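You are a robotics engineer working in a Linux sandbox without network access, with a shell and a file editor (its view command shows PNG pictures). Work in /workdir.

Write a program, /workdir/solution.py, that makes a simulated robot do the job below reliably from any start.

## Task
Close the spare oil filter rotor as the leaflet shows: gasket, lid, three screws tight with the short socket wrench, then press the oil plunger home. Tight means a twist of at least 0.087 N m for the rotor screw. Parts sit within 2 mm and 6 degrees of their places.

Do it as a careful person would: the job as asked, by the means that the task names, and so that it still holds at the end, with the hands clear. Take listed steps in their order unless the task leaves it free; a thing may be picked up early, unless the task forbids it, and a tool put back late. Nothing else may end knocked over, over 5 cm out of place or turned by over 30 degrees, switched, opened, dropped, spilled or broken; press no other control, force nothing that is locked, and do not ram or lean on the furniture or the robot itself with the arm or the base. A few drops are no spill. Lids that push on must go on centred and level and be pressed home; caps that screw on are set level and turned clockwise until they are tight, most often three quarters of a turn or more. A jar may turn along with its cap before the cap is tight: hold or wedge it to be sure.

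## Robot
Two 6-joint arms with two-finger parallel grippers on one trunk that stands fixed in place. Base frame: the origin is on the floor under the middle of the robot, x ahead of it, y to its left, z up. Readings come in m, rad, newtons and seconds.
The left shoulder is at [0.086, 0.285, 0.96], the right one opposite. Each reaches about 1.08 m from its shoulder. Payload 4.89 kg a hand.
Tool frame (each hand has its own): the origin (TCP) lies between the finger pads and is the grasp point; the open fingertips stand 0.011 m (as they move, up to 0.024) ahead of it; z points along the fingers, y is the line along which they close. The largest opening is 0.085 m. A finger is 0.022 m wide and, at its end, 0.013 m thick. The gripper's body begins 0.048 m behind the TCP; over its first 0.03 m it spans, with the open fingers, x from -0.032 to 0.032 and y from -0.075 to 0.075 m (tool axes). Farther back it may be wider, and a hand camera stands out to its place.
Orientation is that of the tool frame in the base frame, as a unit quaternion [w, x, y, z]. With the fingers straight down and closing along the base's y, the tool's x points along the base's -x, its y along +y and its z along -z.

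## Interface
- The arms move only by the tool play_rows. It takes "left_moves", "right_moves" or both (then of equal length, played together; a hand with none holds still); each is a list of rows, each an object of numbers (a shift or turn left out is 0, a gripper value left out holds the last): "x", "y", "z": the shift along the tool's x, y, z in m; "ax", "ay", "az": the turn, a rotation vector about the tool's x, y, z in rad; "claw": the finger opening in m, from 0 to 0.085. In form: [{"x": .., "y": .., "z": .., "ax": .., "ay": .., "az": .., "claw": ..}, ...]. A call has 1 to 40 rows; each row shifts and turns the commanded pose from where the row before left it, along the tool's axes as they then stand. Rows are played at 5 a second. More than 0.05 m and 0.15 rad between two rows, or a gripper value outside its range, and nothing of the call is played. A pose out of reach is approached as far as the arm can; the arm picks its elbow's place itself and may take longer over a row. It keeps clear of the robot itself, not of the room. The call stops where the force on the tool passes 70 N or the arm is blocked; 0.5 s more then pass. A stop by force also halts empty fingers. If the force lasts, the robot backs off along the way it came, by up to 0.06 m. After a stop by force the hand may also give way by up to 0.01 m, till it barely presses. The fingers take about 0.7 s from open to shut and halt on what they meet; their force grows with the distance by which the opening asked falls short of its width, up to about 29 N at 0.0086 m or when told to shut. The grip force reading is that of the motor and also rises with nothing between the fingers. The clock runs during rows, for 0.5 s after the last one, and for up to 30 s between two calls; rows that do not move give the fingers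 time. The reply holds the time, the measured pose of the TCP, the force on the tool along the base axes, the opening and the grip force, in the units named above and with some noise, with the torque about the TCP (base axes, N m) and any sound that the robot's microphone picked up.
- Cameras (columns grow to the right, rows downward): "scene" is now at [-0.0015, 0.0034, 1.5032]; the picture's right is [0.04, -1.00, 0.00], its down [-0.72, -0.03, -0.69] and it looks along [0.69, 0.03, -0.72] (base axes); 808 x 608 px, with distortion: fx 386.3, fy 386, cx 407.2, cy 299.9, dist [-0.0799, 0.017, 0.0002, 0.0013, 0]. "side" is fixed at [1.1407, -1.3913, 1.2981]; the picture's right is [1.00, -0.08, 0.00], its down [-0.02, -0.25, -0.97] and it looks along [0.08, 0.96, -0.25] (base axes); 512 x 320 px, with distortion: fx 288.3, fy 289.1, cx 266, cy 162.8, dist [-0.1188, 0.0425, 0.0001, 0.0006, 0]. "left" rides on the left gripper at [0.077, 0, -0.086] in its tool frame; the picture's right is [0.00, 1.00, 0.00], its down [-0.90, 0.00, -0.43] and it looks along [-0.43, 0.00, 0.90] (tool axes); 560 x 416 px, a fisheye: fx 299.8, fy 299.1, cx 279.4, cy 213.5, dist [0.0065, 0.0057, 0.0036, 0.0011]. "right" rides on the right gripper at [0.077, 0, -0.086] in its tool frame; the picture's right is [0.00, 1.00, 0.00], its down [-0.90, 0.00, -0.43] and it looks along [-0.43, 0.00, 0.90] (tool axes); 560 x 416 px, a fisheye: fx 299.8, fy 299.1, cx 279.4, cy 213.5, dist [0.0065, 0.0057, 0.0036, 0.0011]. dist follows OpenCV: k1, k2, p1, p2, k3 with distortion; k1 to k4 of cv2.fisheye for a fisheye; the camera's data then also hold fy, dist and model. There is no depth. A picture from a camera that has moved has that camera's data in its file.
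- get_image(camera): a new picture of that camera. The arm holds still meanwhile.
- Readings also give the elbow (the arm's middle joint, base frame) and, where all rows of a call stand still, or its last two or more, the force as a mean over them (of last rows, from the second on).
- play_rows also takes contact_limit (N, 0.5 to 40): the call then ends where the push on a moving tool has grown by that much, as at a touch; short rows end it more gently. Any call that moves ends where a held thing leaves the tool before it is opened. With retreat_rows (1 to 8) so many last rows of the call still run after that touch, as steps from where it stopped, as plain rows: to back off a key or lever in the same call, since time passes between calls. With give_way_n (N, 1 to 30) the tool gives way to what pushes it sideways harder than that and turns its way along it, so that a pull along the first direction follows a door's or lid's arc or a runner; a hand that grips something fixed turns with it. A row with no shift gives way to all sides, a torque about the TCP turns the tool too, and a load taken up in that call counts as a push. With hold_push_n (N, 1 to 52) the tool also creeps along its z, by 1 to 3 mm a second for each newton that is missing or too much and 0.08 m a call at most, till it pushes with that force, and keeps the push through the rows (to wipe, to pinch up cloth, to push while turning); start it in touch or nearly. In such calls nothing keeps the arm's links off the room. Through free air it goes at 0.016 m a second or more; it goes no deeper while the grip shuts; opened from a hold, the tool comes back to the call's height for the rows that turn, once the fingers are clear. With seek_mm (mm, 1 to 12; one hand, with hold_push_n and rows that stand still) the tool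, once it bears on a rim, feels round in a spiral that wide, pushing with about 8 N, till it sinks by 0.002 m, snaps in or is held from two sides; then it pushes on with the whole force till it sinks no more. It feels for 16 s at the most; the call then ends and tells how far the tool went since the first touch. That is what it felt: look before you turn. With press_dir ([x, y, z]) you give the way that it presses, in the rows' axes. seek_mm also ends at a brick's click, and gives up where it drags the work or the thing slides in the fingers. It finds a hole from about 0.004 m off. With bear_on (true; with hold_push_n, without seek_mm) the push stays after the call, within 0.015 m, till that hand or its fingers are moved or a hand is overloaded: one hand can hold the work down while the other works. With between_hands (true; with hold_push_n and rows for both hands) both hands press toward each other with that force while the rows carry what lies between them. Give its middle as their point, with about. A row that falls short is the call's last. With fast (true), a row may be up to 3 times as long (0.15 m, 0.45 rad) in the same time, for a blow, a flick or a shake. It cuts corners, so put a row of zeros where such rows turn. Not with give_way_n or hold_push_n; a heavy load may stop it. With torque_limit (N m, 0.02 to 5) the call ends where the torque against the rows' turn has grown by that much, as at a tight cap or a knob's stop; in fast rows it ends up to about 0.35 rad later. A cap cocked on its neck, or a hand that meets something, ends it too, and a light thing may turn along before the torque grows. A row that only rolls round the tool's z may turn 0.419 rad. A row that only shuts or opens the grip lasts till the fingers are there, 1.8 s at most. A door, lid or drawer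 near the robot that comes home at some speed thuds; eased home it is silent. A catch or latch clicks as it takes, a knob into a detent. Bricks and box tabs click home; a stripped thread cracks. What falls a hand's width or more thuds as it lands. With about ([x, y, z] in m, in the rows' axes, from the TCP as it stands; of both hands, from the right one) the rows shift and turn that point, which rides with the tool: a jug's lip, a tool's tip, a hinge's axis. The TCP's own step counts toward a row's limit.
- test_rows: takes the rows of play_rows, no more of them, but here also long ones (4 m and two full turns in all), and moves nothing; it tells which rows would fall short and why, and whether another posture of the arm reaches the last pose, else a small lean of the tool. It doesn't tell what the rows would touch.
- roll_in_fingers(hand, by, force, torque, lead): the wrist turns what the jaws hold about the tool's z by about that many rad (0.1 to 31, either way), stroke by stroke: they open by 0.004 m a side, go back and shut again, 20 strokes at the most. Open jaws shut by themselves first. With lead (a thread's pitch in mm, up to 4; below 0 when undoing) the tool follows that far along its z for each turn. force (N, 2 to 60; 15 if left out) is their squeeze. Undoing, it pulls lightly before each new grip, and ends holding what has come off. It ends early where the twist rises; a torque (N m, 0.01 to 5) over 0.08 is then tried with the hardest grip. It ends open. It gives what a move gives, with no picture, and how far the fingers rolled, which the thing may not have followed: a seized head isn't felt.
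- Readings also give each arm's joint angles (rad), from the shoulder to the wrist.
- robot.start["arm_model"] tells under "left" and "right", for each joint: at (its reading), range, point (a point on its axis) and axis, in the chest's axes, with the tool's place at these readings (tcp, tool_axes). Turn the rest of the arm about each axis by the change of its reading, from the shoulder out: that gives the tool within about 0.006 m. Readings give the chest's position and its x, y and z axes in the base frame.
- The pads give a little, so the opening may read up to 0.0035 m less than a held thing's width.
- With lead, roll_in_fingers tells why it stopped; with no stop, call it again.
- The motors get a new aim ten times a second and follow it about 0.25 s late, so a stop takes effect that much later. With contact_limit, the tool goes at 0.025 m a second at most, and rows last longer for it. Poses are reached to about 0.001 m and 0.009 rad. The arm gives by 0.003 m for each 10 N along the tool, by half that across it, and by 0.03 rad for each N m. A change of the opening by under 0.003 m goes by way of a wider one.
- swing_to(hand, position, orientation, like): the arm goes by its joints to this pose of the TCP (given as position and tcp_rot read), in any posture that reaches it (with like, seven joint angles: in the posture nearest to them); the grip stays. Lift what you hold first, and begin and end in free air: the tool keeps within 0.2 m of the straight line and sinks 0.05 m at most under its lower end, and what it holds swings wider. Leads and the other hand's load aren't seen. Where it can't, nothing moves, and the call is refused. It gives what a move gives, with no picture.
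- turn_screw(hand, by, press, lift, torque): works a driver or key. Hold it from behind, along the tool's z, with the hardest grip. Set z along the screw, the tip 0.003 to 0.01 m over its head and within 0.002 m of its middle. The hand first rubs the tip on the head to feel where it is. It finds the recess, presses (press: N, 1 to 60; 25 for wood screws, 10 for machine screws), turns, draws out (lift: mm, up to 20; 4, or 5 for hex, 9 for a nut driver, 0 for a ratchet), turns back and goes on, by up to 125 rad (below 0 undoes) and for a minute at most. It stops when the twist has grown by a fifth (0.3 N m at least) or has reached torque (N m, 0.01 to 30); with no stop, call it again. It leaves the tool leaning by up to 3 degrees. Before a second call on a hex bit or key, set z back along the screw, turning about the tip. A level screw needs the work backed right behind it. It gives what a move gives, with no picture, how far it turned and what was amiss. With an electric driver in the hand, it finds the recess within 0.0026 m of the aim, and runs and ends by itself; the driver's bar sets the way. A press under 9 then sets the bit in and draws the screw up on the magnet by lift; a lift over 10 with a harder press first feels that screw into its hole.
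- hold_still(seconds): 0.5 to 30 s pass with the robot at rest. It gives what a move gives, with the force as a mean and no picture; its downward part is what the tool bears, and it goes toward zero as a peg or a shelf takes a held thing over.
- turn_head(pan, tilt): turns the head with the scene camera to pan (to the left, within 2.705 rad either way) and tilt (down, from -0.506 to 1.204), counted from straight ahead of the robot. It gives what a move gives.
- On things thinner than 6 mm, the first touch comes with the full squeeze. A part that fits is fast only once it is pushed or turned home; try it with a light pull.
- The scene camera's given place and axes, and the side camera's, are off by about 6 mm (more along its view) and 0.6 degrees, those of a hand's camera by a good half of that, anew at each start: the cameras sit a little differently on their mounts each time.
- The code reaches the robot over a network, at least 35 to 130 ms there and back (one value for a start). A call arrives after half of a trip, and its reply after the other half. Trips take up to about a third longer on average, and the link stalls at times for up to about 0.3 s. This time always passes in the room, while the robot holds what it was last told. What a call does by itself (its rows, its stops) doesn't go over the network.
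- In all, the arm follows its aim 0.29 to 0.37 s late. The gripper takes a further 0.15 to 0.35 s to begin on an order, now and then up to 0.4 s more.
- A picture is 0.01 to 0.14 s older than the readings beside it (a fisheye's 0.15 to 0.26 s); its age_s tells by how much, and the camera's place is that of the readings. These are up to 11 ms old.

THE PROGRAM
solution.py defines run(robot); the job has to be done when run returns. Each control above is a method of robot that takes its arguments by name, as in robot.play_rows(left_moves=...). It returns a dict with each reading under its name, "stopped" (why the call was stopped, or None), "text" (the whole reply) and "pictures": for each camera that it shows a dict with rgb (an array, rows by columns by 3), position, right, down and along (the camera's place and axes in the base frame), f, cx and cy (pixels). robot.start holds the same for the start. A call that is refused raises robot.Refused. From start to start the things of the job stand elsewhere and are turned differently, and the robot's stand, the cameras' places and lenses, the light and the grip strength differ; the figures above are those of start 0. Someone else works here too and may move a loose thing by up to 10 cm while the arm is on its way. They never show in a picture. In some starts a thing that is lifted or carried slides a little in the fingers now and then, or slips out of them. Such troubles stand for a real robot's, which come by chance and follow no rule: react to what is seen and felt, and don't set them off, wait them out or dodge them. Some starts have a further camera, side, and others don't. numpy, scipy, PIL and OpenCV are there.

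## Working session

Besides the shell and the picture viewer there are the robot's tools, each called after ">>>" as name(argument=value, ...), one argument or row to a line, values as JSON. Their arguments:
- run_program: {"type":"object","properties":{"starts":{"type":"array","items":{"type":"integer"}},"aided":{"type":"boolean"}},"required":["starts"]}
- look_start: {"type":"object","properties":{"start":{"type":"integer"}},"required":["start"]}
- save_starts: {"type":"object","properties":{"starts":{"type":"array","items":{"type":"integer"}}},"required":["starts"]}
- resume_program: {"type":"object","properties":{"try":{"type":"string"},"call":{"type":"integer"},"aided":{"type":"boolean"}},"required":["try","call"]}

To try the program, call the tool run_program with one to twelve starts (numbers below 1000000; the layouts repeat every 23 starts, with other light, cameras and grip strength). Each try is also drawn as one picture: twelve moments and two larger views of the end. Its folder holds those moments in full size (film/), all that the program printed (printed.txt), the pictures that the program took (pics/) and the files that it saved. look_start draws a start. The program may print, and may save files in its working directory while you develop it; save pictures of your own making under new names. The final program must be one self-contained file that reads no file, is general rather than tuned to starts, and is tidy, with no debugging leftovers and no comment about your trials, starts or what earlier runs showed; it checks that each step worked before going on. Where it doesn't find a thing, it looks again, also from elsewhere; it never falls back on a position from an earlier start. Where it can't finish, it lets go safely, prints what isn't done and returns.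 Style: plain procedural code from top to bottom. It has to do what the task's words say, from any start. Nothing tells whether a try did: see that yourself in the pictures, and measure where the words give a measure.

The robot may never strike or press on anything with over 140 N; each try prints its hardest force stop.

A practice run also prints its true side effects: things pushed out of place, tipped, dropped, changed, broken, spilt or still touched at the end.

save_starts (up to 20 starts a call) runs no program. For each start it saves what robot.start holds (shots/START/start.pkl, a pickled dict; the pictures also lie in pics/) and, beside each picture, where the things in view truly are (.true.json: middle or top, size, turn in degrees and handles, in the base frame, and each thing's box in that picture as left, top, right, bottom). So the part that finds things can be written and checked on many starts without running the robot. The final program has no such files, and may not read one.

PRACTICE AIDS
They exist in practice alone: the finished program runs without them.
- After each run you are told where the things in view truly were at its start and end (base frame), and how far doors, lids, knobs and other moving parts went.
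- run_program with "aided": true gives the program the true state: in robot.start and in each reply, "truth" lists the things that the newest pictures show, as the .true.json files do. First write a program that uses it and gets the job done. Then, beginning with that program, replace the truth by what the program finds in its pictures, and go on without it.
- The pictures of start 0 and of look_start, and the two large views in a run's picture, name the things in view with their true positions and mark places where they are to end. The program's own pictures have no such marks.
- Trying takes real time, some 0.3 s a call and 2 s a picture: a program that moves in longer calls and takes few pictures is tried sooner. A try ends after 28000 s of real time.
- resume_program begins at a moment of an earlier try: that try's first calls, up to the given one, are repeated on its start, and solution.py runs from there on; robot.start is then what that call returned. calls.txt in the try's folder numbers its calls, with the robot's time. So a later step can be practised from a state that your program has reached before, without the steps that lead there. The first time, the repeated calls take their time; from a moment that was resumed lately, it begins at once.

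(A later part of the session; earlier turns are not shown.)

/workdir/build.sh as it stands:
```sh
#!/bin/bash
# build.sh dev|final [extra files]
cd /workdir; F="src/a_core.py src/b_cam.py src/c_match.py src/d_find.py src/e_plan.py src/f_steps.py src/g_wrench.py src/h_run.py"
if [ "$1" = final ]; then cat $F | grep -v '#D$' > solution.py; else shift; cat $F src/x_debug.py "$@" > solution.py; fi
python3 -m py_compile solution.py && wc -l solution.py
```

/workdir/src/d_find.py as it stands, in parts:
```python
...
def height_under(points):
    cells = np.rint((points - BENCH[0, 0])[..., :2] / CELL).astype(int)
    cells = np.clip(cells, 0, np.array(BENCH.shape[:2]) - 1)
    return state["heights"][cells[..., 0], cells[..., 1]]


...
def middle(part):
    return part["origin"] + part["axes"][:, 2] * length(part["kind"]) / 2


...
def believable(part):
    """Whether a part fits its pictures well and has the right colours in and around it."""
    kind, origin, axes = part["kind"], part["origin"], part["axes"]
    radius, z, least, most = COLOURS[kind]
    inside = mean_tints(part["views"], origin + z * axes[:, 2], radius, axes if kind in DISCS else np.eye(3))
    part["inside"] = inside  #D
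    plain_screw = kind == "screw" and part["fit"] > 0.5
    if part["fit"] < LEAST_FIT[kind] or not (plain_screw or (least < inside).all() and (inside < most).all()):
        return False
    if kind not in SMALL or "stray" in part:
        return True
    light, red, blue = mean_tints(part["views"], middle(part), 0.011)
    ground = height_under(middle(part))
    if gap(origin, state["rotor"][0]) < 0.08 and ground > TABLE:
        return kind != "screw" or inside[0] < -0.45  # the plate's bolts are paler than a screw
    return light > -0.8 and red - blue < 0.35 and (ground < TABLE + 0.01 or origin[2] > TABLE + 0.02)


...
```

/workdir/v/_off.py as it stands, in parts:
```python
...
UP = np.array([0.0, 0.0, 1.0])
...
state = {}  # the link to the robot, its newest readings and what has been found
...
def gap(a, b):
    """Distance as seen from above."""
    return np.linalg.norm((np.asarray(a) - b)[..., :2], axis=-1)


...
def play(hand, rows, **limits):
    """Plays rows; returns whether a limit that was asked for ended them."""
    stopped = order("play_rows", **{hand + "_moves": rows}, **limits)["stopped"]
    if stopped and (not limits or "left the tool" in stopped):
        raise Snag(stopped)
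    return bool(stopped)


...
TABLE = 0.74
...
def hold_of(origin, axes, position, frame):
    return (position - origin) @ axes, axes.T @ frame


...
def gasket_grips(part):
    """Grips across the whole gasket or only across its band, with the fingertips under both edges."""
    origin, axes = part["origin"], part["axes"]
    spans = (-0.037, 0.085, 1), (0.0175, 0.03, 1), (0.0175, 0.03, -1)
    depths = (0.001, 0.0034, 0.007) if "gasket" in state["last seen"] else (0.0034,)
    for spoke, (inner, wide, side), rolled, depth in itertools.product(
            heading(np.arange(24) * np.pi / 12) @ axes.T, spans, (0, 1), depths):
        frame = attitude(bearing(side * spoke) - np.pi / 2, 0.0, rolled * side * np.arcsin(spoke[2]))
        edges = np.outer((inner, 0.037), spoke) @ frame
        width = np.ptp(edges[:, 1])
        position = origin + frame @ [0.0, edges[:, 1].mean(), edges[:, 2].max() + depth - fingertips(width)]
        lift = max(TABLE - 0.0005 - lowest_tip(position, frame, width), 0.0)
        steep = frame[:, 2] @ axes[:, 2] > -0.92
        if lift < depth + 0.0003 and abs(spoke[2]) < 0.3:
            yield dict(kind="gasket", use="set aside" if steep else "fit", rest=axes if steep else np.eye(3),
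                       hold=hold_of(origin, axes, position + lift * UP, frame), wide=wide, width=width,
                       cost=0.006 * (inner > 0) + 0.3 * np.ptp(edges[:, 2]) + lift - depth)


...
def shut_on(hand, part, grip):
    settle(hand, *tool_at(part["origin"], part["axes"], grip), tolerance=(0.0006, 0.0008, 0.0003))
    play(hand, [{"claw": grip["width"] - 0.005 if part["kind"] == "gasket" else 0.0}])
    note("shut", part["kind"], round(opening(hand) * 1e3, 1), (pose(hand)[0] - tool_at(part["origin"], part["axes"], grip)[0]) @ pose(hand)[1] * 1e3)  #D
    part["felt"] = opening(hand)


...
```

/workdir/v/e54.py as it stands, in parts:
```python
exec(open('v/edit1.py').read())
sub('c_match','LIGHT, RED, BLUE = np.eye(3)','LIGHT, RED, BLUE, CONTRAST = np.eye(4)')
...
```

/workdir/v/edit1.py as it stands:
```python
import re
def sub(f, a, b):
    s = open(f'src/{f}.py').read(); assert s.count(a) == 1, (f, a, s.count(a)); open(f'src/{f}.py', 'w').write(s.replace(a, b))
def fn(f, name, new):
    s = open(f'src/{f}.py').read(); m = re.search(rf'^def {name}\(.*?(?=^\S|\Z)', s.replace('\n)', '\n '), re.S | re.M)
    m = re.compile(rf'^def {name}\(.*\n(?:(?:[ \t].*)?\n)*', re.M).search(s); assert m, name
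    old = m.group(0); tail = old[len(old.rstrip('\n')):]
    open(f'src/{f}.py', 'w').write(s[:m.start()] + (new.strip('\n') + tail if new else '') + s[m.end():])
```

```bash
cd /workdir; cat > v/e55.py <<'E'
exec(open('v/edit1.py').read())
sub('e_plan','''        if lift < depth + 0.0003 and abs(spoke[2]) < 0.3:
            yield dict(kind="gasket", use="set aside" if steep else "fit", rest=axes if steep else np.eye(3),
                       hold=hold_of(origin, axes, position + lift * UP, frame), wide=wide, width=width,
                       cost=0.006 * (inner > 0) + 0.3 * np.ptp(edges[:, 2]) + lift - depth)
''','''        if lift < depth + (0.0003 if inner < 0 else -0.001) and abs(spoke[2]) < 0.3:
            yield dict(kind="gasket", use="set aside" if steep else "fit", rest=axes if steep else np.eye(3),
                       hold=hold_of(origin, axes, position + lift * UP, frame), width=width,
                       wide=min(wide, 0.08) if lift else wide, scraping=lift > 0,
                       cost=0.006 * (inner > 0) + 0.3 * np.ptp(edges[:, 2]) + lift - depth)
''')
sub('f_steps','''    play(hand, [{"claw": grip["width"] - 0.005 if part["kind"] == "gasket" else 0.0}])
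''','''    if grip.get("scraping"):  # a flat gasket is only caught by a light squeeze with the fingertips on the bench
        play(hand, [{}] * 6, hold_push_n=3)
        play(hand, [{"claw": grip["width"] - 0.0035}] + [{}] * 6, hold_push_n=3)
    else:
        play(hand, [{"claw": grip["width"] - 0.005 if part["kind"] == "gasket" else 0.0}])
''')
E
python3 v/e55.py; export OMP_NUM_THREADS=1 OPENBLAS_NUM_THREADS=1; python3 t52.py; cat t39.py | head -30
```

```text
3 views: 156 believable 139 first 142 top3 144 false believable 5
029_start23 [ 0.77  -0.14   0.745] 93 44 ['0.15 False [-0.16  0.06 -0.01] z1.0 e3.9'] F ['0.36-', '0.35-']
029_start25 [ 0.707 -0.07   0.745] 95 40 ['0.32 False [-1.22  0.01  0.01] z1.0 e6.1'] F ['0.40-', '0.36-']
029_start32 [ 0.76  -0.021  0.753] 100 32 ['0.64 False [-0.26  0.11 -0.04] z-0.2 e0.2'] F ['0.39-', '0.39-']
029_start32 [ 0.76  -0.021  0.753] 100 36 ['0.54 False [-0.37  0.1  -0.05] z-0.2 e0.2'] F ['0.40-', '0.38-']
029_start32 [ 0.76  -0.021  0.753] 100 40 ['0.71 False [-0.42  0.1  -0.04] z-0.2 e0.4'] F ['0.37-', '0.31-']
036_start41 [ 0.693 -0.041  0.744] 71 47 [] F ['0.40-', '0.40-']
036_start41 [ 0.693 -0.041  0.745] 102 65 [] F ['0.42-', '0.22-']
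036_start41 [ 0.748 -0.1    0.745] 102 65 ['0.23 False [-1.54  0.09 -0.03] z0.3 e1.8'] F ['0.42-', '0.22-']
036_start41 [ 0.748 -0.1    0.745] 102 80 ['0.21 False [-1.27  0.1   0.01] z0.3 e1.5'] F ['0.40-', '0.39-']
036_start96 [0.694 0.073 0.753] 102 33 [] F ['0.42-', '0.39-']
036_start96 [0.694 0.073 0.753] 102 37 [] F ['0.40-', '0.40-']
036_start96 [0.694 0.073 0.753] 102 40 [] F ['0.44-', '0.39-']
036_start96 [0.771 0.044 0.756] 180 37 [] F ['0.40-', '0.40-']
036_start96 [0.771 0.044 0.756] 180 40 ['0.28 False [-1.05  0.07 -0.01] z1.0 e0.9'] F ['0.44-', '0.39-']
037_start95 [ 0.746 -0.073  0.756] 0 49 ['0.24 False [-0.63  0.11 -0.01] z1.0 e1.9'] F ['0.42-', '0.39-']
037_start95 [ 0.746 -0.073  0.756] 0 65 ['0.24 False [-0.62  0.11 -0.01] z1.0 e1.7'] F ['0.43-', '0.36-']
037_start95 [ 0.746 -0.073  0.756] 0 74 [] F ['0.46-', '0.41-']
8 views: 36 believable 29 first 28 top3 29 false believable 20
029_start23 [ 0.77  -0.14   0.745] 93 47 [] F ['0.38+', '0.38-']
029_start24 [0.732 0.228 0.745] 100 47 [] F ['0.39+', '0.40-']
029_start25 [ 0.766 -0.138  0.745] 100 55 ['0.26 False [-0.47  0.07 -0.01] z-0.2 e2.6'] F ['0.38-', '0.32-']
029_start29 [0.855 0.03  0.745] 100 85 [] F ['0.33+', '0.31-']
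036_start41 [ 0.693 -0.041  0.745] 102 68 [] F ['0.31+', '0.37-']
036_start41 [ 0.748 -0.1    0.745] 102 68 ['0.16 False [-0.76 -0.03  0.  ] z1.0 e6.2'] F ['0.31+', '0.37-']
037_start50 [ 0.691 -0.105  0.744] 71 66 ['0.20 False [-0.8   0.12 -0.05] z0.3 e6.1'] F ['0.38-', '0.34-']
from t37 import *
import collections,time
np.set_printoptions(precision=3,suppress=True)
E=load('036_start95','fit_gasket'); state['parts']=[dict(p,views=[]) for p in state['parts']]
t=time.time(); L=likely_parts('gasket',[view(g,E[i]) for i in (30,31,32)],(0,),state['last seen']['gasket']); print(time.time()-t)
for p in L: print(p['origin'],p['axes'][:,2],round(p['fit'],3),believable(p),p['inside'])
for p in L[:1]:
    state['parts'].append(p); t=time.time()
    m,h,grip=plan_grip(p,[seats_on_rotor(state['rotor'][0],FACE+0.025,3)]); print(m,h,grip and (grip['use'],grip['width'],tool_at(p['origin'],p['axes'],grip)),time.time()-t)
# leaning gaskets round the stand and the plate
ST={**pickle.load(open('v/study0.pkl','rb')),**pickle.load(open('v/study1.pkl','rb'))}
def lean(c,rng):
    ring=(lattice(np.array([0.021,0.029,0.037]),np.arange(48)*np.pi/24)); ring=(ring[...,:1]*heading(ring[...,1])).reshape(-1,3)
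    best=None
    for tilt in range(0,30):
        for way in np.arange(24)*np.pi/12 if tilt else [0]:
            A=tipped(tilt,way); P=c+ring@A.T; z=(np.where(height_under(P)>0.7505,np.maximum(height_under(P),0.752),height_under(P))-(P[:,2]-c[2])).max()
            if best is None or z<best[0]-1e-5: best=(z,A,tilt)
    return at_height(c,best[0]),best[1],best[2]
def one(s):
    rng=np.random.default_rng(s); setup(g,s); state.update(ST[s],held={},misses=[]); state['last seen']={'gasket':0}
    gk=[p for p in state['parts'] if p['kind']=='gasket'][0]; rest=[p for p in state['parts'] if p is not gk]; out=[]
    for k in range(6):
        c=gk['origin']+rng.uniform(0.1,0.65)*(state['rotor'][0]-gk['origin'])+rng.normal(size=3)*0.012
        if gap(c,state['rotor'][0])<0.072: continue
        o,A,tilt=lean(c,rng); part=dict(kind='gasket',origin=o,axes=A); state['parts']=rest+[part]
        m,h,grip=plan_grip(part,[seats_on_rotor(state['rotor'][0],FACE+0.025,3)])
        if grip is None: out.append((s,tilt,'none')); continue
        tool=tool_at(o,A,grip); room=clearance(obstacles(middle(part),part),*tool,grip)
        p,F=grip['hold']; tips=[(p+F@[0,sg*grip['width']/2,fingertips(grip['width'])])[2] for sg in (1,-1)]
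```

```bash
cd /workdir; cat > v/e56.py <<'E'
exec(open('v/edit1.py').read())
sub('d_find','''    ground = height_under(middle(part))
    if gap(origin, state["rotor"][0]) < 0.08 and ground > TABLE:
        return kind != "screw" or inside[0] < -0.45  # the plate's bolts are paler than a screw
''','''    ground, distance = height_under(middle(part)), gap(middle(part), state["rotor"][0])
    if kind == "screw" and ground > TABLE and 0.036 < distance < 0.08:
        return distance < 0.052 or inside[0] < -0.45  # the bolts in the plate's corners are paler than a screw
''')
E
python3 v/e56.py; export OMP_NUM_THREADS=1 OPENBLAS_NUM_THREADS=1; python3 t52.py | head -8; ./build.sh dev; cp -r src v/src_042
```

```text
3 views: 156 believable 142 first 142 top3 144 false believable 5
029_start23 [ 0.77  -0.14   0.745] 93 44 ['0.15 False [-0.16  0.06 -0.01] z1.0 e3.9'] F ['0.36-', '0.35-']
029_start25 [ 0.707 -0.07   0.745] 95 40 ['0.32 False [-1.22  0.01  0.01] z1.0 e6.1'] F ['0.40-', '0.36-']
036_start41 [ 0.693 -0.041  0.744] 71 47 [] F ['0.40-', '0.40-']
036_start41 [ 0.693 -0.041  0.745] 102 65 [] F ['0.42-', '0.22-']
036_start41 [ 0.748 -0.1    0.745] 102 65 ['0.23 False [-1.54  0.09 -0.03] z0.3 e1.8'] F ['0.42-', '0.22-']
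036_start41 [ 0.748 -0.1    0.745] 102 80 ['0.21 False [-1.27  0.1   0.01] z0.3 e1.5'] F ['0.40-', '0.39-']
036_start96 [0.694 0.073 0.753] 102 33 [] F ['0.42-', '0.39-']
1937 solution.py
```

>>> run_program(
  starts=[100,101,102,103,104,105,106,107,108,109,110,111],
)

```text
start 100: the program ran to its end; ended at 981 s after 455 calls; force stops 0; side effects: none; picture: runs/042_start100/film.png
truly, at the start (base frame, m): rotor gasket middle [0.675, 0.13, 0.753], turned -65.0 degrees; rotor lid middle [0.795, 0.147, 0.752], turned 8.0 degrees; rotor screw middle [0.631, 0.22, 0.748], turned 118.0 degrees; rotor screw middle [0.647, -0.353, 0.748], turned 152.0 degrees; rotor screw middle [0.733, -0.138, 0.748], turned -131.0 degrees; oil plunger middle [0.777, -0.113, 0.751], turned -23.0 degrees; short socket wrench middle [0.8, -0.23, 0.807], turned 0.0 degrees
truly, at the end (base frame, m): rotor gasket middle [0.735, -0.03, 0.793], turned 30.0 degrees; rotor lid middle [0.735, -0.03, 0.8], turned 29.0 degrees; rotor screw middle [0.721, -0.054, 0.796], turned -46.0 degrees; rotor screw middle [0.763, -0.03, 0.796], turned 95.0 degrees; rotor screw middle [0.721, -0.006, 0.796], turned -85.0 degrees; oil plunger middle [0.735, -0.03, 0.813], turned 97.0 degrees; wing nut middle [0.735, -0.62, 0.851], turned -90.0 degrees; clogged air filter middle [0.79, -0.455, 0.775], turned -90.0 degrees; air cleaner cover middle [0.735, -0.62, 0.814], turned -90.0 degrees; short socket wrench middle [0.8, -0.231, 0.807], turned 6.0 degrees; air cleaner leaflet middle [0.976, -0.62, 0.873], turned -90.0 degrees
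The rotor is closed.
0 snags

start 101: the program ran to its end; ended at 812 s after 396 calls; force stops 0; side effects: none; picture: runs/042_start101/film.png
truly, at the start (base frame, m): rotor gasket middle [0.725, 0.18, 0.753], turned -65.0 degrees; rotor lid middle [0.843, 0.114, 0.752], turned -127.0 degrees; rotor screw middle [0.697, 0.041, 0.748], turned 101.0 degrees; rotor screw middle [0.708, 0.012, 0.748], turned -83.0 degrees; rotor screw middle [0.668, -0.079, 0.748], turned 63.0 degrees; oil plunger middle [0.798, -0.119, 0.751], turned -75.0 degrees; short socket wrench middle [0.85, -0.18, 0.807], turned 0.0 degrees; clogged air filter middle [0.84, -0.405, 0.775], turned -90.0 degrees; wing nut middle [0.785, -0.57, 0.851], turned -90.0 degrees; air cleaner cover middle [0.785, -0.57, 0.814], turned -90.0 degrees
truly, at the end (base frame, m): rotor gasket middle [0.785, 0.021, 0.793], turned 31.0 degrees; rotor lid middle [0.785, 0.02, 0.8], turned 149.0 degrees; rotor screw middle [0.771, -0.004, 0.796], turned 146.0 degrees; rotor screw middle [0.771, 0.044, 0.796], turned 129.0 degrees; rotor screw middle [0.813, 0.02, 0.796], turned 9.0 degrees; oil plunger middle [0.785, 0.02, 0.813], turned -60.0 degrees; wing nut middle [0.785, -0.57, 0.851], turned -90.0 degrees; air cleaner cover middle [0.785, -0.57, 0.814], turned -90.0 degrees; clogged air filter middle [0.84, -0.405, 0.775], turned -90.0 degrees; short socket wrench middle [0.85, -0.18, 0.807], turned 6.0 degrees
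The rotor is closed.
0 snags

start 102: the program ran to its end; ended at 859 s after 434 calls; force stops 0; side effects: none; picture: runs/042_start102/film.png
truly, at the start (base frame, m): rotor gasket middle [0.675, 0.28, 0.753], turned -65.0 degrees; rotor lid middle [0.716, 0.402, 0.752], turned -34.0 degrees; rotor screw middle [0.702, -0.069, 0.748], turned 112.0 degrees; rotor screw middle [0.773, 0.017, 0.748], turned -67.0 degrees; oil plunger middle [0.733, 0.034, 0.751], turned -7.0 degrees; short socket wrench middle [0.8, -0.08, 0.807], turned 0.0 degrees; clogged air filter middle [0.79, -0.305, 0.775], turned -90.0 degrees
truly, at the end (base frame, m): rotor gasket middle [0.734, 0.12, 0.793], turned 150.0 degrees; rotor lid middle [0.735, 0.12, 0.8], turned -91.0 degrees; rotor screw middle [0.721, 0.096, 0.796], turned -48.0 degrees; rotor screw middle [0.763, 0.12, 0.796], turned -58.0 degrees; rotor screw middle [0.721, 0.144, 0.796], turned -178.0 degrees; oil plunger middle [0.735, 0.12, 0.813], turned 53.0 degrees; wing nut middle [0.735, -0.47, 0.851], turned -90.0 degrees; air cleaner cover middle [0.735, -0.47, 0.814], turned -90.0 degrees; clogged air filter middle [0.79, -0.305, 0.775], turned -90.0 degrees; red scrap tray middle [0.735, -0.655, 0.756], turned -90.0 degrees; air cleaner leaflet middle [0.976, -0.47, 0.873], turned -90.0 degrees; short socket wrench middle [0.8, -0.079, 0.807], turned 8.0 degrees
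The rotor is closed.
1 snags

start 103: the program ran to its end; ended at 923 s after 417 calls; force stops 0; side effects: none; picture: runs/042_start103/film.png
truly, at the start (base frame, m): rotor gasket middle [0.675, 0.23, 0.753], turned -65.0 degrees; rotor lid middle [0.809, 0.36, 0.752], turned -59.0 degrees; rotor screw middle [0.653, 0.076, 0.748], turned 2.0 degrees; rotor screw middle [0.653, -0.21, 0.748], turned -28.0 degrees; rotor screw middle [0.838, 0.049, 0.748], turned -116.0 degrees; oil plunger middle [0.74, -0.034, 0.751], turned -79.0 degrees; short socket wrench middle [0.8, -0.13, 0.807], turned 0.0 degrees; clogged air filter middle [0.79, -0.355, 0.775], turned -90.0 degrees; wing nut middle [0.735, -0.52, 0.851], turned -90.0 degrees; air cleaner cover middle [0.735, -0.52, 0.814], turned -90.0 degrees
truly, at the end (base frame, m): rotor gasket middle [0.735, 0.07, 0.793], turned 30.0 degrees; rotor lid middle [0.735, 0.07, 0.8], turned -91.0 degrees; rotor screw middle [0.721, 0.094, 0.796], turned -80.0 degrees; rotor screw middle [0.763, 0.07, 0.796], turned -107.0 degrees; rotor screw middle [0.721, 0.046, 0.796], turned -150.0 degrees; oil plunger middle [0.735, 0.07, 0.813], turned -65.0 degrees; wing nut middle [0.735, -0.52, 0.851], turned -90.0 degrees; air cleaner cover middle [0.735, -0.52, 0.814], turned -90.0 degrees; clogged air filter middle [0.79, -0.355, 0.775], turned -90.0 degrees; short socket wrench middle [0.8, -0.13, 0.807], turned 7.0 degrees; red scrap tray middle [0.735, -0.705, 0.756], turned -90.0 degrees; air cleaner leaflet middle [0.976, -0.52, 0.873], turned -90.0 degrees
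The rotor is closed.
0 snags

start 104: the program ran to its end; ended at 801 s after 396 calls; force stops 0; side effects: none; picture: runs/042_start104/film.png
truly, at the start (base frame, m): rotor gasket middle [0.725, 0.23, 0.753], turned -65.0 degrees; rotor lid middle [0.841, 0.279, 0.752], turned -152.0 degrees; rotor screw middle [0.764, -0.111, 0.748], turned -30.0 degrees; rotor screw middle [0.847, -0.02, 0.748], turned 158.0 degrees; rotor screw middle [0.673, 0.118, 0.748], turned -49.0 degrees; oil plunger middle [0.887, 0.01, 0.751], turned 5.0 degrees; short socket wrench middle [0.85, -0.13, 0.807], turned 0.0 degrees; clogged air filter middle [0.84, -0.355, 0.775], turned -90.0 degrees; wing nut middle [0.785, -0.52, 0.851], turned -90.0 degrees; air cleaner cover middle [0.785, -0.52, 0.814], turned -90.0 degrees
truly, at the end (base frame, m): rotor gasket middle [0.785, 0.07, 0.793], turned 150.0 degrees; rotor lid middle [0.785, 0.07, 0.8], turned -91.0 degrees; rotor screw middle [0.771, 0.046, 0.796], turned -60.0 degrees; rotor screw middle [0.771, 0.094, 0.796], turned 101.0 degrees; rotor screw middle [0.813, 0.07, 0.796], turned -134.0 degrees; oil plunger middle [0.785, 0.07, 0.813], turned 6.0 degrees; wing nut middle [0.785, -0.52, 0.851], turned -90.0 degrees; air cleaner cover middle [0.785, -0.52, 0.814], turned -90.0 degrees; clogged air filter middle [0.84, -0.355, 0.775], turned -90.0 degrees; short socket wrench middle [0.85, -0.13, 0.807], turned 7.0 degrees; red scrap tray middle [0.785, -0.705, 0.756], turned -90.0 degrees; air cleaner leaflet middle [1.026, -0.52, 0.873], turned -90.0 degrees
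The rotor is closed.
0 snags

start 105: the program ran to its end; ended at 1114 s after 513 calls; force stops 0; side effects: none; picture: runs/042_start105/film.png
truly, at the start (base frame, m): rotor gasket middle [0.725, 0.23, 0.753], turned -65.0 degrees; rotor lid middle [0.851, 0.192, 0.752], turned 154.0 degrees; rotor screw middle [0.898, 0.106, 0.748], turned 6.0 degrees; rotor screw middle [0.691, 0.032, 0.748], turned 106.0 degrees; rotor screw middle [0.678, 0.119, 0.748], turned 97.0 degrees; oil plunger middle [0.809, -0.074, 0.751], turned 134.0 degrees; short socket wrench middle [0.85, -0.13, 0.807], turned 0.0 degrees; clogged air filter middle [0.84, -0.355, 0.775], turned -90.0 degrees; wing nut middle [0.785, -0.52, 0.851], turned -90.0 degrees; air cleaner cover middle [0.785, -0.52, 0.814], turned -90.0 degrees
truly, at the end (base frame, m): rotor gasket middle [0.785, 0.07, 0.793], turned 150.0 degrees; rotor lid middle [0.786, 0.07, 0.8], turned 150.0 degrees; rotor screw middle [0.771, 0.094, 0.796], turned -103.0 degrees; rotor screw middle [0.771, 0.046, 0.796], turned -5.0 degrees; rotor screw middle [0.813, 0.07, 0.796], turned 49.0 degrees; oil plunger middle [0.786, 0.07, 0.813], turned 149.0 degrees; wing nut middle [0.785, -0.52, 0.851], turned -90.0 degrees; air cleaner cover middle [0.785, -0.52, 0.814], turned -90.0 degrees; clogged air filter middle [0.84, -0.355, 0.775], turned -90.0 degrees; short socket wrench middle [0.85, -0.13, 0.807], turned 5.0 degrees; red scrap tray middle [0.785, -0.705, 0.756], turned -90.0 degrees; air cleaner leaflet middle [1.026, -0.52, 0.873], turned -90.0 degrees
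The rotor is closed.
1 snags

start 106: the program ran to its end; ended at 842 s after 410 calls; force stops 0; side effects: none; picture: runs/042_start106/film.png
truly, at the start (base frame, m): rotor gasket middle [0.675, 0.23, 0.753], turned -65.0 degrees; rotor lid middle [0.782, 0.309, 0.752], turned 170.0 degrees; rotor screw middle [0.671, 0.153, 0.748], turned 115.0 degrees; rotor screw middle [0.642, -0.009, 0.748], turned -10.0 degrees; rotor screw middle [0.719, -0.13, 0.748], turned -137.0 degrees; oil plunger middle [0.703, 0.022, 0.759], turned 132.0 degrees; short socket wrench middle [0.8, -0.13, 0.807], turned 0.0 degrees; clogged air filter middle [0.79, -0.355, 0.775], turned -90.0 degrees; wing nut middle [0.735, -0.52, 0.851], turned -90.0 degrees; air cleaner cover middle [0.735, -0.52, 0.814], turned -90.0 degrees; oil filter leaflet middle [0.962, -0.02, 0.873], turned -91.0 degrees
truly, at the end (base frame, m): rotor gasket middle [0.735, 0.07, 0.793], turned 30.0 degrees; rotor lid middle [0.735, 0.071, 0.8], turned 150.0 degrees; rotor screw middle [0.721, 0.094, 0.796], turned 102.0 degrees; rotor screw middle [0.763, 0.07, 0.796], turned -13.0 degrees; rotor screw middle [0.721, 0.046, 0.796], turned -93.0 degrees; oil plunger middle [0.735, 0.071, 0.813], turned 103.0 degrees; wing nut middle [0.735, -0.52, 0.851], turned -90.0 degrees; air cleaner cover middle [0.735, -0.52, 0.814], turned -90.0 degrees; clogged air filter middle [0.79, -0.355, 0.775], turned -90.0 degrees; short socket wrench middle [0.8, -0.13, 0.807], turned 6.0 degrees; red scrap tray middle [0.735, -0.705, 0.756], turned -90.0 degrees; air cleaner leaflet middle [0.976, -0.52, 0.873], turned -90.0 degrees
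The rotor is closed.
0 snags

start 107: the program ran to its end; ended at 869 s after 439 calls; force stops 0; side effects: none; picture: runs/042_start107/film.png
truly, at the start (base frame, m): rotor gasket middle [0.675, 0.08, 0.753], turned -65.0 degrees; rotor lid middle [0.872, 0.12, 0.752], turned -151.0 degrees; rotor screw middle [0.714, -0.241, 0.748], turned -7.0 degrees; rotor screw middle [0.717, -0.201, 0.748], turned 92.0 degrees; rotor screw middle [0.655, -0.146, 0.748], turned -146.0 degrees; oil plunger middle [0.643, -0.383, 0.751], turned -159.0 degrees; short socket wrench middle [0.8, -0.28, 0.807], turned 0.0 degrees; clogged air filter middle [0.79, -0.505, 0.775], turned -90.0 degrees; wing nut middle [0.735, -0.67, 0.851], turned -90.0 degrees; air cleaner cover middle [0.735, -0.67, 0.814], turned -90.0 degrees; oil filter leaflet middle [0.944, -0.171, 0.873], turned -88.0 degrees; air cleaner leaflet middle [0.976, -0.67, 0.873], turned -90.0 degrees
truly, at the end (base frame, m): rotor gasket middle [0.735, -0.08, 0.793], turned 28.0 degrees; rotor lid middle [0.735, -0.08, 0.8], turned 150.0 degrees; rotor screw middle [0.763, -0.08, 0.796], turned -16.0 degrees; rotor screw middle [0.721, -0.056, 0.796], turned -33.0 degrees; rotor screw middle [0.721, -0.104, 0.796], turned 154.0 degrees; oil plunger middle [0.735, -0.08, 0.813], turned -130.0 degrees; short socket wrench middle [0.8, -0.28, 0.807], turned 4.0 degrees; clogged air filter middle [0.79, -0.505, 0.775], turned -90.0 degrees; wing nut middle [0.735, -0.67, 0.851], turned -90.0 degrees; air cleaner cover middle [0.735, -0.67, 0.814], turned -90.0 degrees; oil filter leaflet middle [0.944, -0.171, 0.873], turned -88.0 degrees
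The rotor is closed.
0 snags

start 108: the program ran to its end; ended at 1046 s after 465 calls; force stops 0; side effects: none; picture: runs/042_start108/film.png
truly, at the start (base frame, m): rotor gasket middle [0.725, 0.28, 0.753], turned -65.0 degrees; rotor lid middle [0.832, 0.26, 0.752], turned -173.0 degrees; rotor screw middle [0.739, -0.144, 0.748], turned 92.0 degrees; oil plunger middle [0.847, 0.178, 0.751], turned 48.0 degrees; short socket wrench middle [0.85, -0.08, 0.807], turned 0.0 degrees
truly, at the end (base frame, m): rotor gasket middle [0.785, 0.12, 0.793], turned 148.0 degrees; rotor lid middle [0.785, 0.12, 0.8], turned 149.0 degrees; rotor screw middle [0.771, 0.096, 0.796], turned -56.0 degrees; rotor screw middle [0.813, 0.12, 0.796], turned -121.0 degrees; rotor screw middle [0.771, 0.144, 0.796], turned 101.0 degrees; oil plunger middle [0.785, 0.12, 0.813], turned 3.0 degrees; wing nut middle [0.785, -0.47, 0.851], turned -90.0 degrees; air cleaner cover middle [0.785, -0.47, 0.814], turned -90.0 degrees; clogged air filter middle [0.84, -0.305, 0.775], turned -90.0 degrees; red scrap tray middle [0.785, -0.655, 0.756], turned -90.0 degrees; air cleaner leaflet middle [1.026, -0.47, 0.873], turned -90.0 degrees; short socket wrench middle [0.85, -0.081, 0.807], turned 5.0 degrees
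The rotor is closed.
0 snags

start 109: the program ran to its end; ended at 849 s after 401 calls; force stops 0; side effects: none; picture: runs/042_start109/film.png
truly, at the start (base frame, m): rotor gasket middle [0.675, 0.13, 0.753], turned -65.0 degrees; rotor lid middle [0.635, 0.011, 0.752], turned 126.0 degrees; rotor screw middle [0.747, -0.171, 0.748], turned 34.0 degrees; rotor screw middle [0.721, -0.243, 0.748], turned 24.0 degrees; rotor screw middle [0.821, -0.036, 0.748], turned -37.0 degrees; oil plunger middle [0.651, -0.076, 0.751], turned -85.0 degrees; short socket wrench middle [0.8, -0.23, 0.807], turned 0.0 degrees; clogged air filter middle [0.79, -0.455, 0.775], turned -90.0 degrees; wing nut middle [0.735, -0.62, 0.851], turned -90.0 degrees; air cleaner cover middle [0.735, -0.62, 0.814], turned -90.0 degrees; air cleaner leaflet middle [0.976, -0.62, 0.873], turned -90.0 degrees
truly, at the end (base frame, m): rotor gasket middle [0.735, -0.03, 0.793], turned 30.0 degrees; rotor lid middle [0.735, -0.03, 0.8], turned 150.0 degrees; rotor screw middle [0.721, -0.054, 0.796], turned 61.0 degrees; rotor screw middle [0.721, -0.006, 0.796], turned -63.0 degrees; rotor screw middle [0.763, -0.03, 0.796], turned -107.0 degrees; oil plunger middle [0.735, -0.03, 0.813], turned -85.0 degrees; wing nut middle [0.735, -0.62, 0.851], turned -90.0 degrees; clogged air filter middle [0.79, -0.455, 0.775], turned -90.0 degrees; air cleaner cover middle [0.735, -0.62, 0.814], turned -90.0 degrees; short socket wrench middle [0.8, -0.23, 0.807], turned 8.0 degrees; air cleaner leaflet middle [0.976, -0.62, 0.873], turned -90.0 degrees
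The rotor is closed.
0 snags

start 110: the program ran to its end; ended at 880 s after 446 calls; force stops 0; side effects: none; picture: runs/042_start110/film.png
truly, at the start (base frame, m): rotor gasket middle [0.725, 0.18, 0.753], turned -65.0 degrees; rotor lid middle [0.83, 0.171, 0.752], turned -90.0 degrees; rotor screw middle [0.692, -0.248, 0.748], turned -49.0 degrees; rotor screw middle [0.69, -0.171, 0.748], turned -36.0 degrees; oil plunger middle [0.683, 0.067, 0.751], turned 111.0 degrees; short socket wrench middle [0.85, -0.18, 0.807], turned 0.0 degrees; oil filter leaflet middle [0.998, 0.102, 0.873], turned -85.0 degrees; clogged air filter middle [0.84, -0.405, 0.775], turned -90.0 degrees
truly, at the end (base frame, m): rotor gasket middle [0.785, 0.021, 0.793], turned 29.0 degrees; rotor lid middle [0.785, 0.02, 0.8], turned -90.0 degrees; rotor screw middle [0.813, 0.02, 0.796], turned -155.0 degrees; rotor screw middle [0.771, 0.044, 0.796], turned -175.0 degrees; rotor screw middle [0.771, -0.004, 0.796], turned 163.0 degrees; oil plunger middle [0.785, 0.02, 0.813], turned 110.0 degrees; wing nut middle [0.785, -0.57, 0.851], turned -90.0 degrees; air cleaner cover middle [0.785, -0.57, 0.814], turned -90.0 degrees; clogged air filter middle [0.84, -0.405, 0.775], turned -90.0 degrees; short socket wrench middle [0.849, -0.18, 0.807], turned 7.0 degrees
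The rotor is closed.
0 snags

start 111: the program ran to its end; ended at 827 s after 412 calls; force stops 0; side effects: none; picture: runs/042_start111/film.png
truly, at the start (base frame, m): rotor gasket middle [0.675, 0.23, 0.753], turned -65.0 degrees; rotor lid middle [0.8, 0.324, 0.752], turned 37.0 degrees; rotor screw middle [0.644, -0.195, 0.748], turned -86.0 degrees; rotor screw middle [0.78, 0.191, 0.748], turned 146.0 degrees; rotor screw middle [0.663, -0.003, 0.748], turned 119.0 degrees; oil plunger middle [0.643, 0.1, 0.751], turned -96.0 degrees; short socket wrench middle [0.8, -0.13, 0.807], turned 0.0 degrees; clogged air filter middle [0.79, -0.355, 0.775], turned -90.0 degrees; wing nut middle [0.735, -0.52, 0.851], turned -90.0 degrees; air cleaner cover middle [0.735, -0.52, 0.814], turned -90.0 degrees
truly, at the end (base frame, m): rotor gasket middle [0.735, 0.07, 0.793], turned 30.0 degrees; rotor lid middle [0.735, 0.07, 0.8], turned 30.0 degrees; rotor screw middle [0.763, 0.07, 0.796], turned -178.0 degrees; rotor screw middle [0.721, 0.094, 0.796], turned 45.0 degrees; rotor screw middle [0.721, 0.046, 0.796], turned 40.0 degrees; oil plunger middle [0.735, 0.07, 0.813], turned -96.0 degrees; wing nut middle [0.735, -0.52, 0.851], turned -90.0 degrees; air cleaner cover middle [0.735, -0.52, 0.814], turned -90.0 degrees; clogged air filter middle [0.79, -0.355, 0.775], turned -90.0 degrees; short socket wrench middle [0.8, -0.13, 0.807], turned 8.0 degrees; red scrap tray middle [0.735, -0.705, 0.756], turned -90.0 degrees; air cleaner leaflet middle [0.976, -0.52, 0.873], turned -90.0 degrees
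The rotor is closed.
1 snags
```

```bash
cd /workdir; ls; cat build.sh; wc -l src/*.py; grep SNAG runs/042*/log.txt | cut -c1-220
```

```text
__pycache__
build.sh
cal0.npy
cam.py
dset.py
ev.sh
gl.sh
kin.py
lg.sh
lib0.py
mkres.py
off.py
pics
runs
sc.sh
sh.py
shots
solution.py
src
st.sh
start0
t1.py
t10.py
t11.py
t12.py
t13.py
t14.py
t15.py
t15p.py
t16.py
t17.py
t18.py
t19.py
t2.py
t20.py
t21.py
t22.py
t23.py
t24.py
t25.py
t26.py
t27.py
t28.py
t29.py
t3.py
t30.py
t31.py
t32.py
t33.py
t34.py
t35.py
t35b.py
t36.py
t37.py
t38.py
t39.py
t4.py
t40.py
t41.py
t42.py
t43.py
t44.py
t45.py
t46.py
t47.py
t48.py
t49.py
t5.py
t50.py
t51.py
t52.py
t53.py
t54.py
t55.py
t6.py
t7.py
t8.py
t9.py
t_cal.py
t_list.py
t_mos.py
t_prof.py
t_q.py
t_show.py
t_tri.py
v
#!/bin/bash
# build.sh dev|final [extra files]
cd /workdir; F="src/a_core.py src/b_cam.py src/c_match.py src/d_find.py src/e_plan.py src/f_steps.py src/g_wrench.py src/h_run.py"
if [ "$1" = final ]; then cat $F | grep -v '#D$' > solution.py; else shift; cat $F src/x_debug.py "$@" > solution.py; fi
python3 -m py_compile solution.py && wc -l solution.py
   237 src/a_core.py
    95 src/b_cam.py
   185 src/c_match.py
   454 src/d_find.py
   243 src/e_plan.py
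   467 src/f_steps.py
   126 src/g_wrench.py
    66 src/h_run.py
    42 src/x_collect.py
    22 src/x_common.py
    64 src/x_debug.py
    45 src/x_drop.py
    18 src/x_e1.py
    30 src/x_e2.py
    46 src/x_e3.py
     3 src/x_e4.py
    57 src/x_e6.py
    35 src/x_e7.py
    23 src/x_hand.py
    21 src/x_q.py
    36 src/x_res.py
     2 src/x_state.py
  2317 total
runs/042_start102/log.txt:107s/240 [c61 p22] SNAG fit_gasket stopped in row 8 (left hand): the held thing left the tool; the commanded pose is now the 
runs/042_start105/log.txt:386s/661 [c203 p45] SNAG fit_screws stopped in row 7 (right hand): the held thing left the tool; the commanded pose is now the
runs/042_start111/log.txt:260s/465 [c149 p32] SNAG fit_screws stopped in row 3 (right hand): the held thing left the tool; the commanded pose is now the
```

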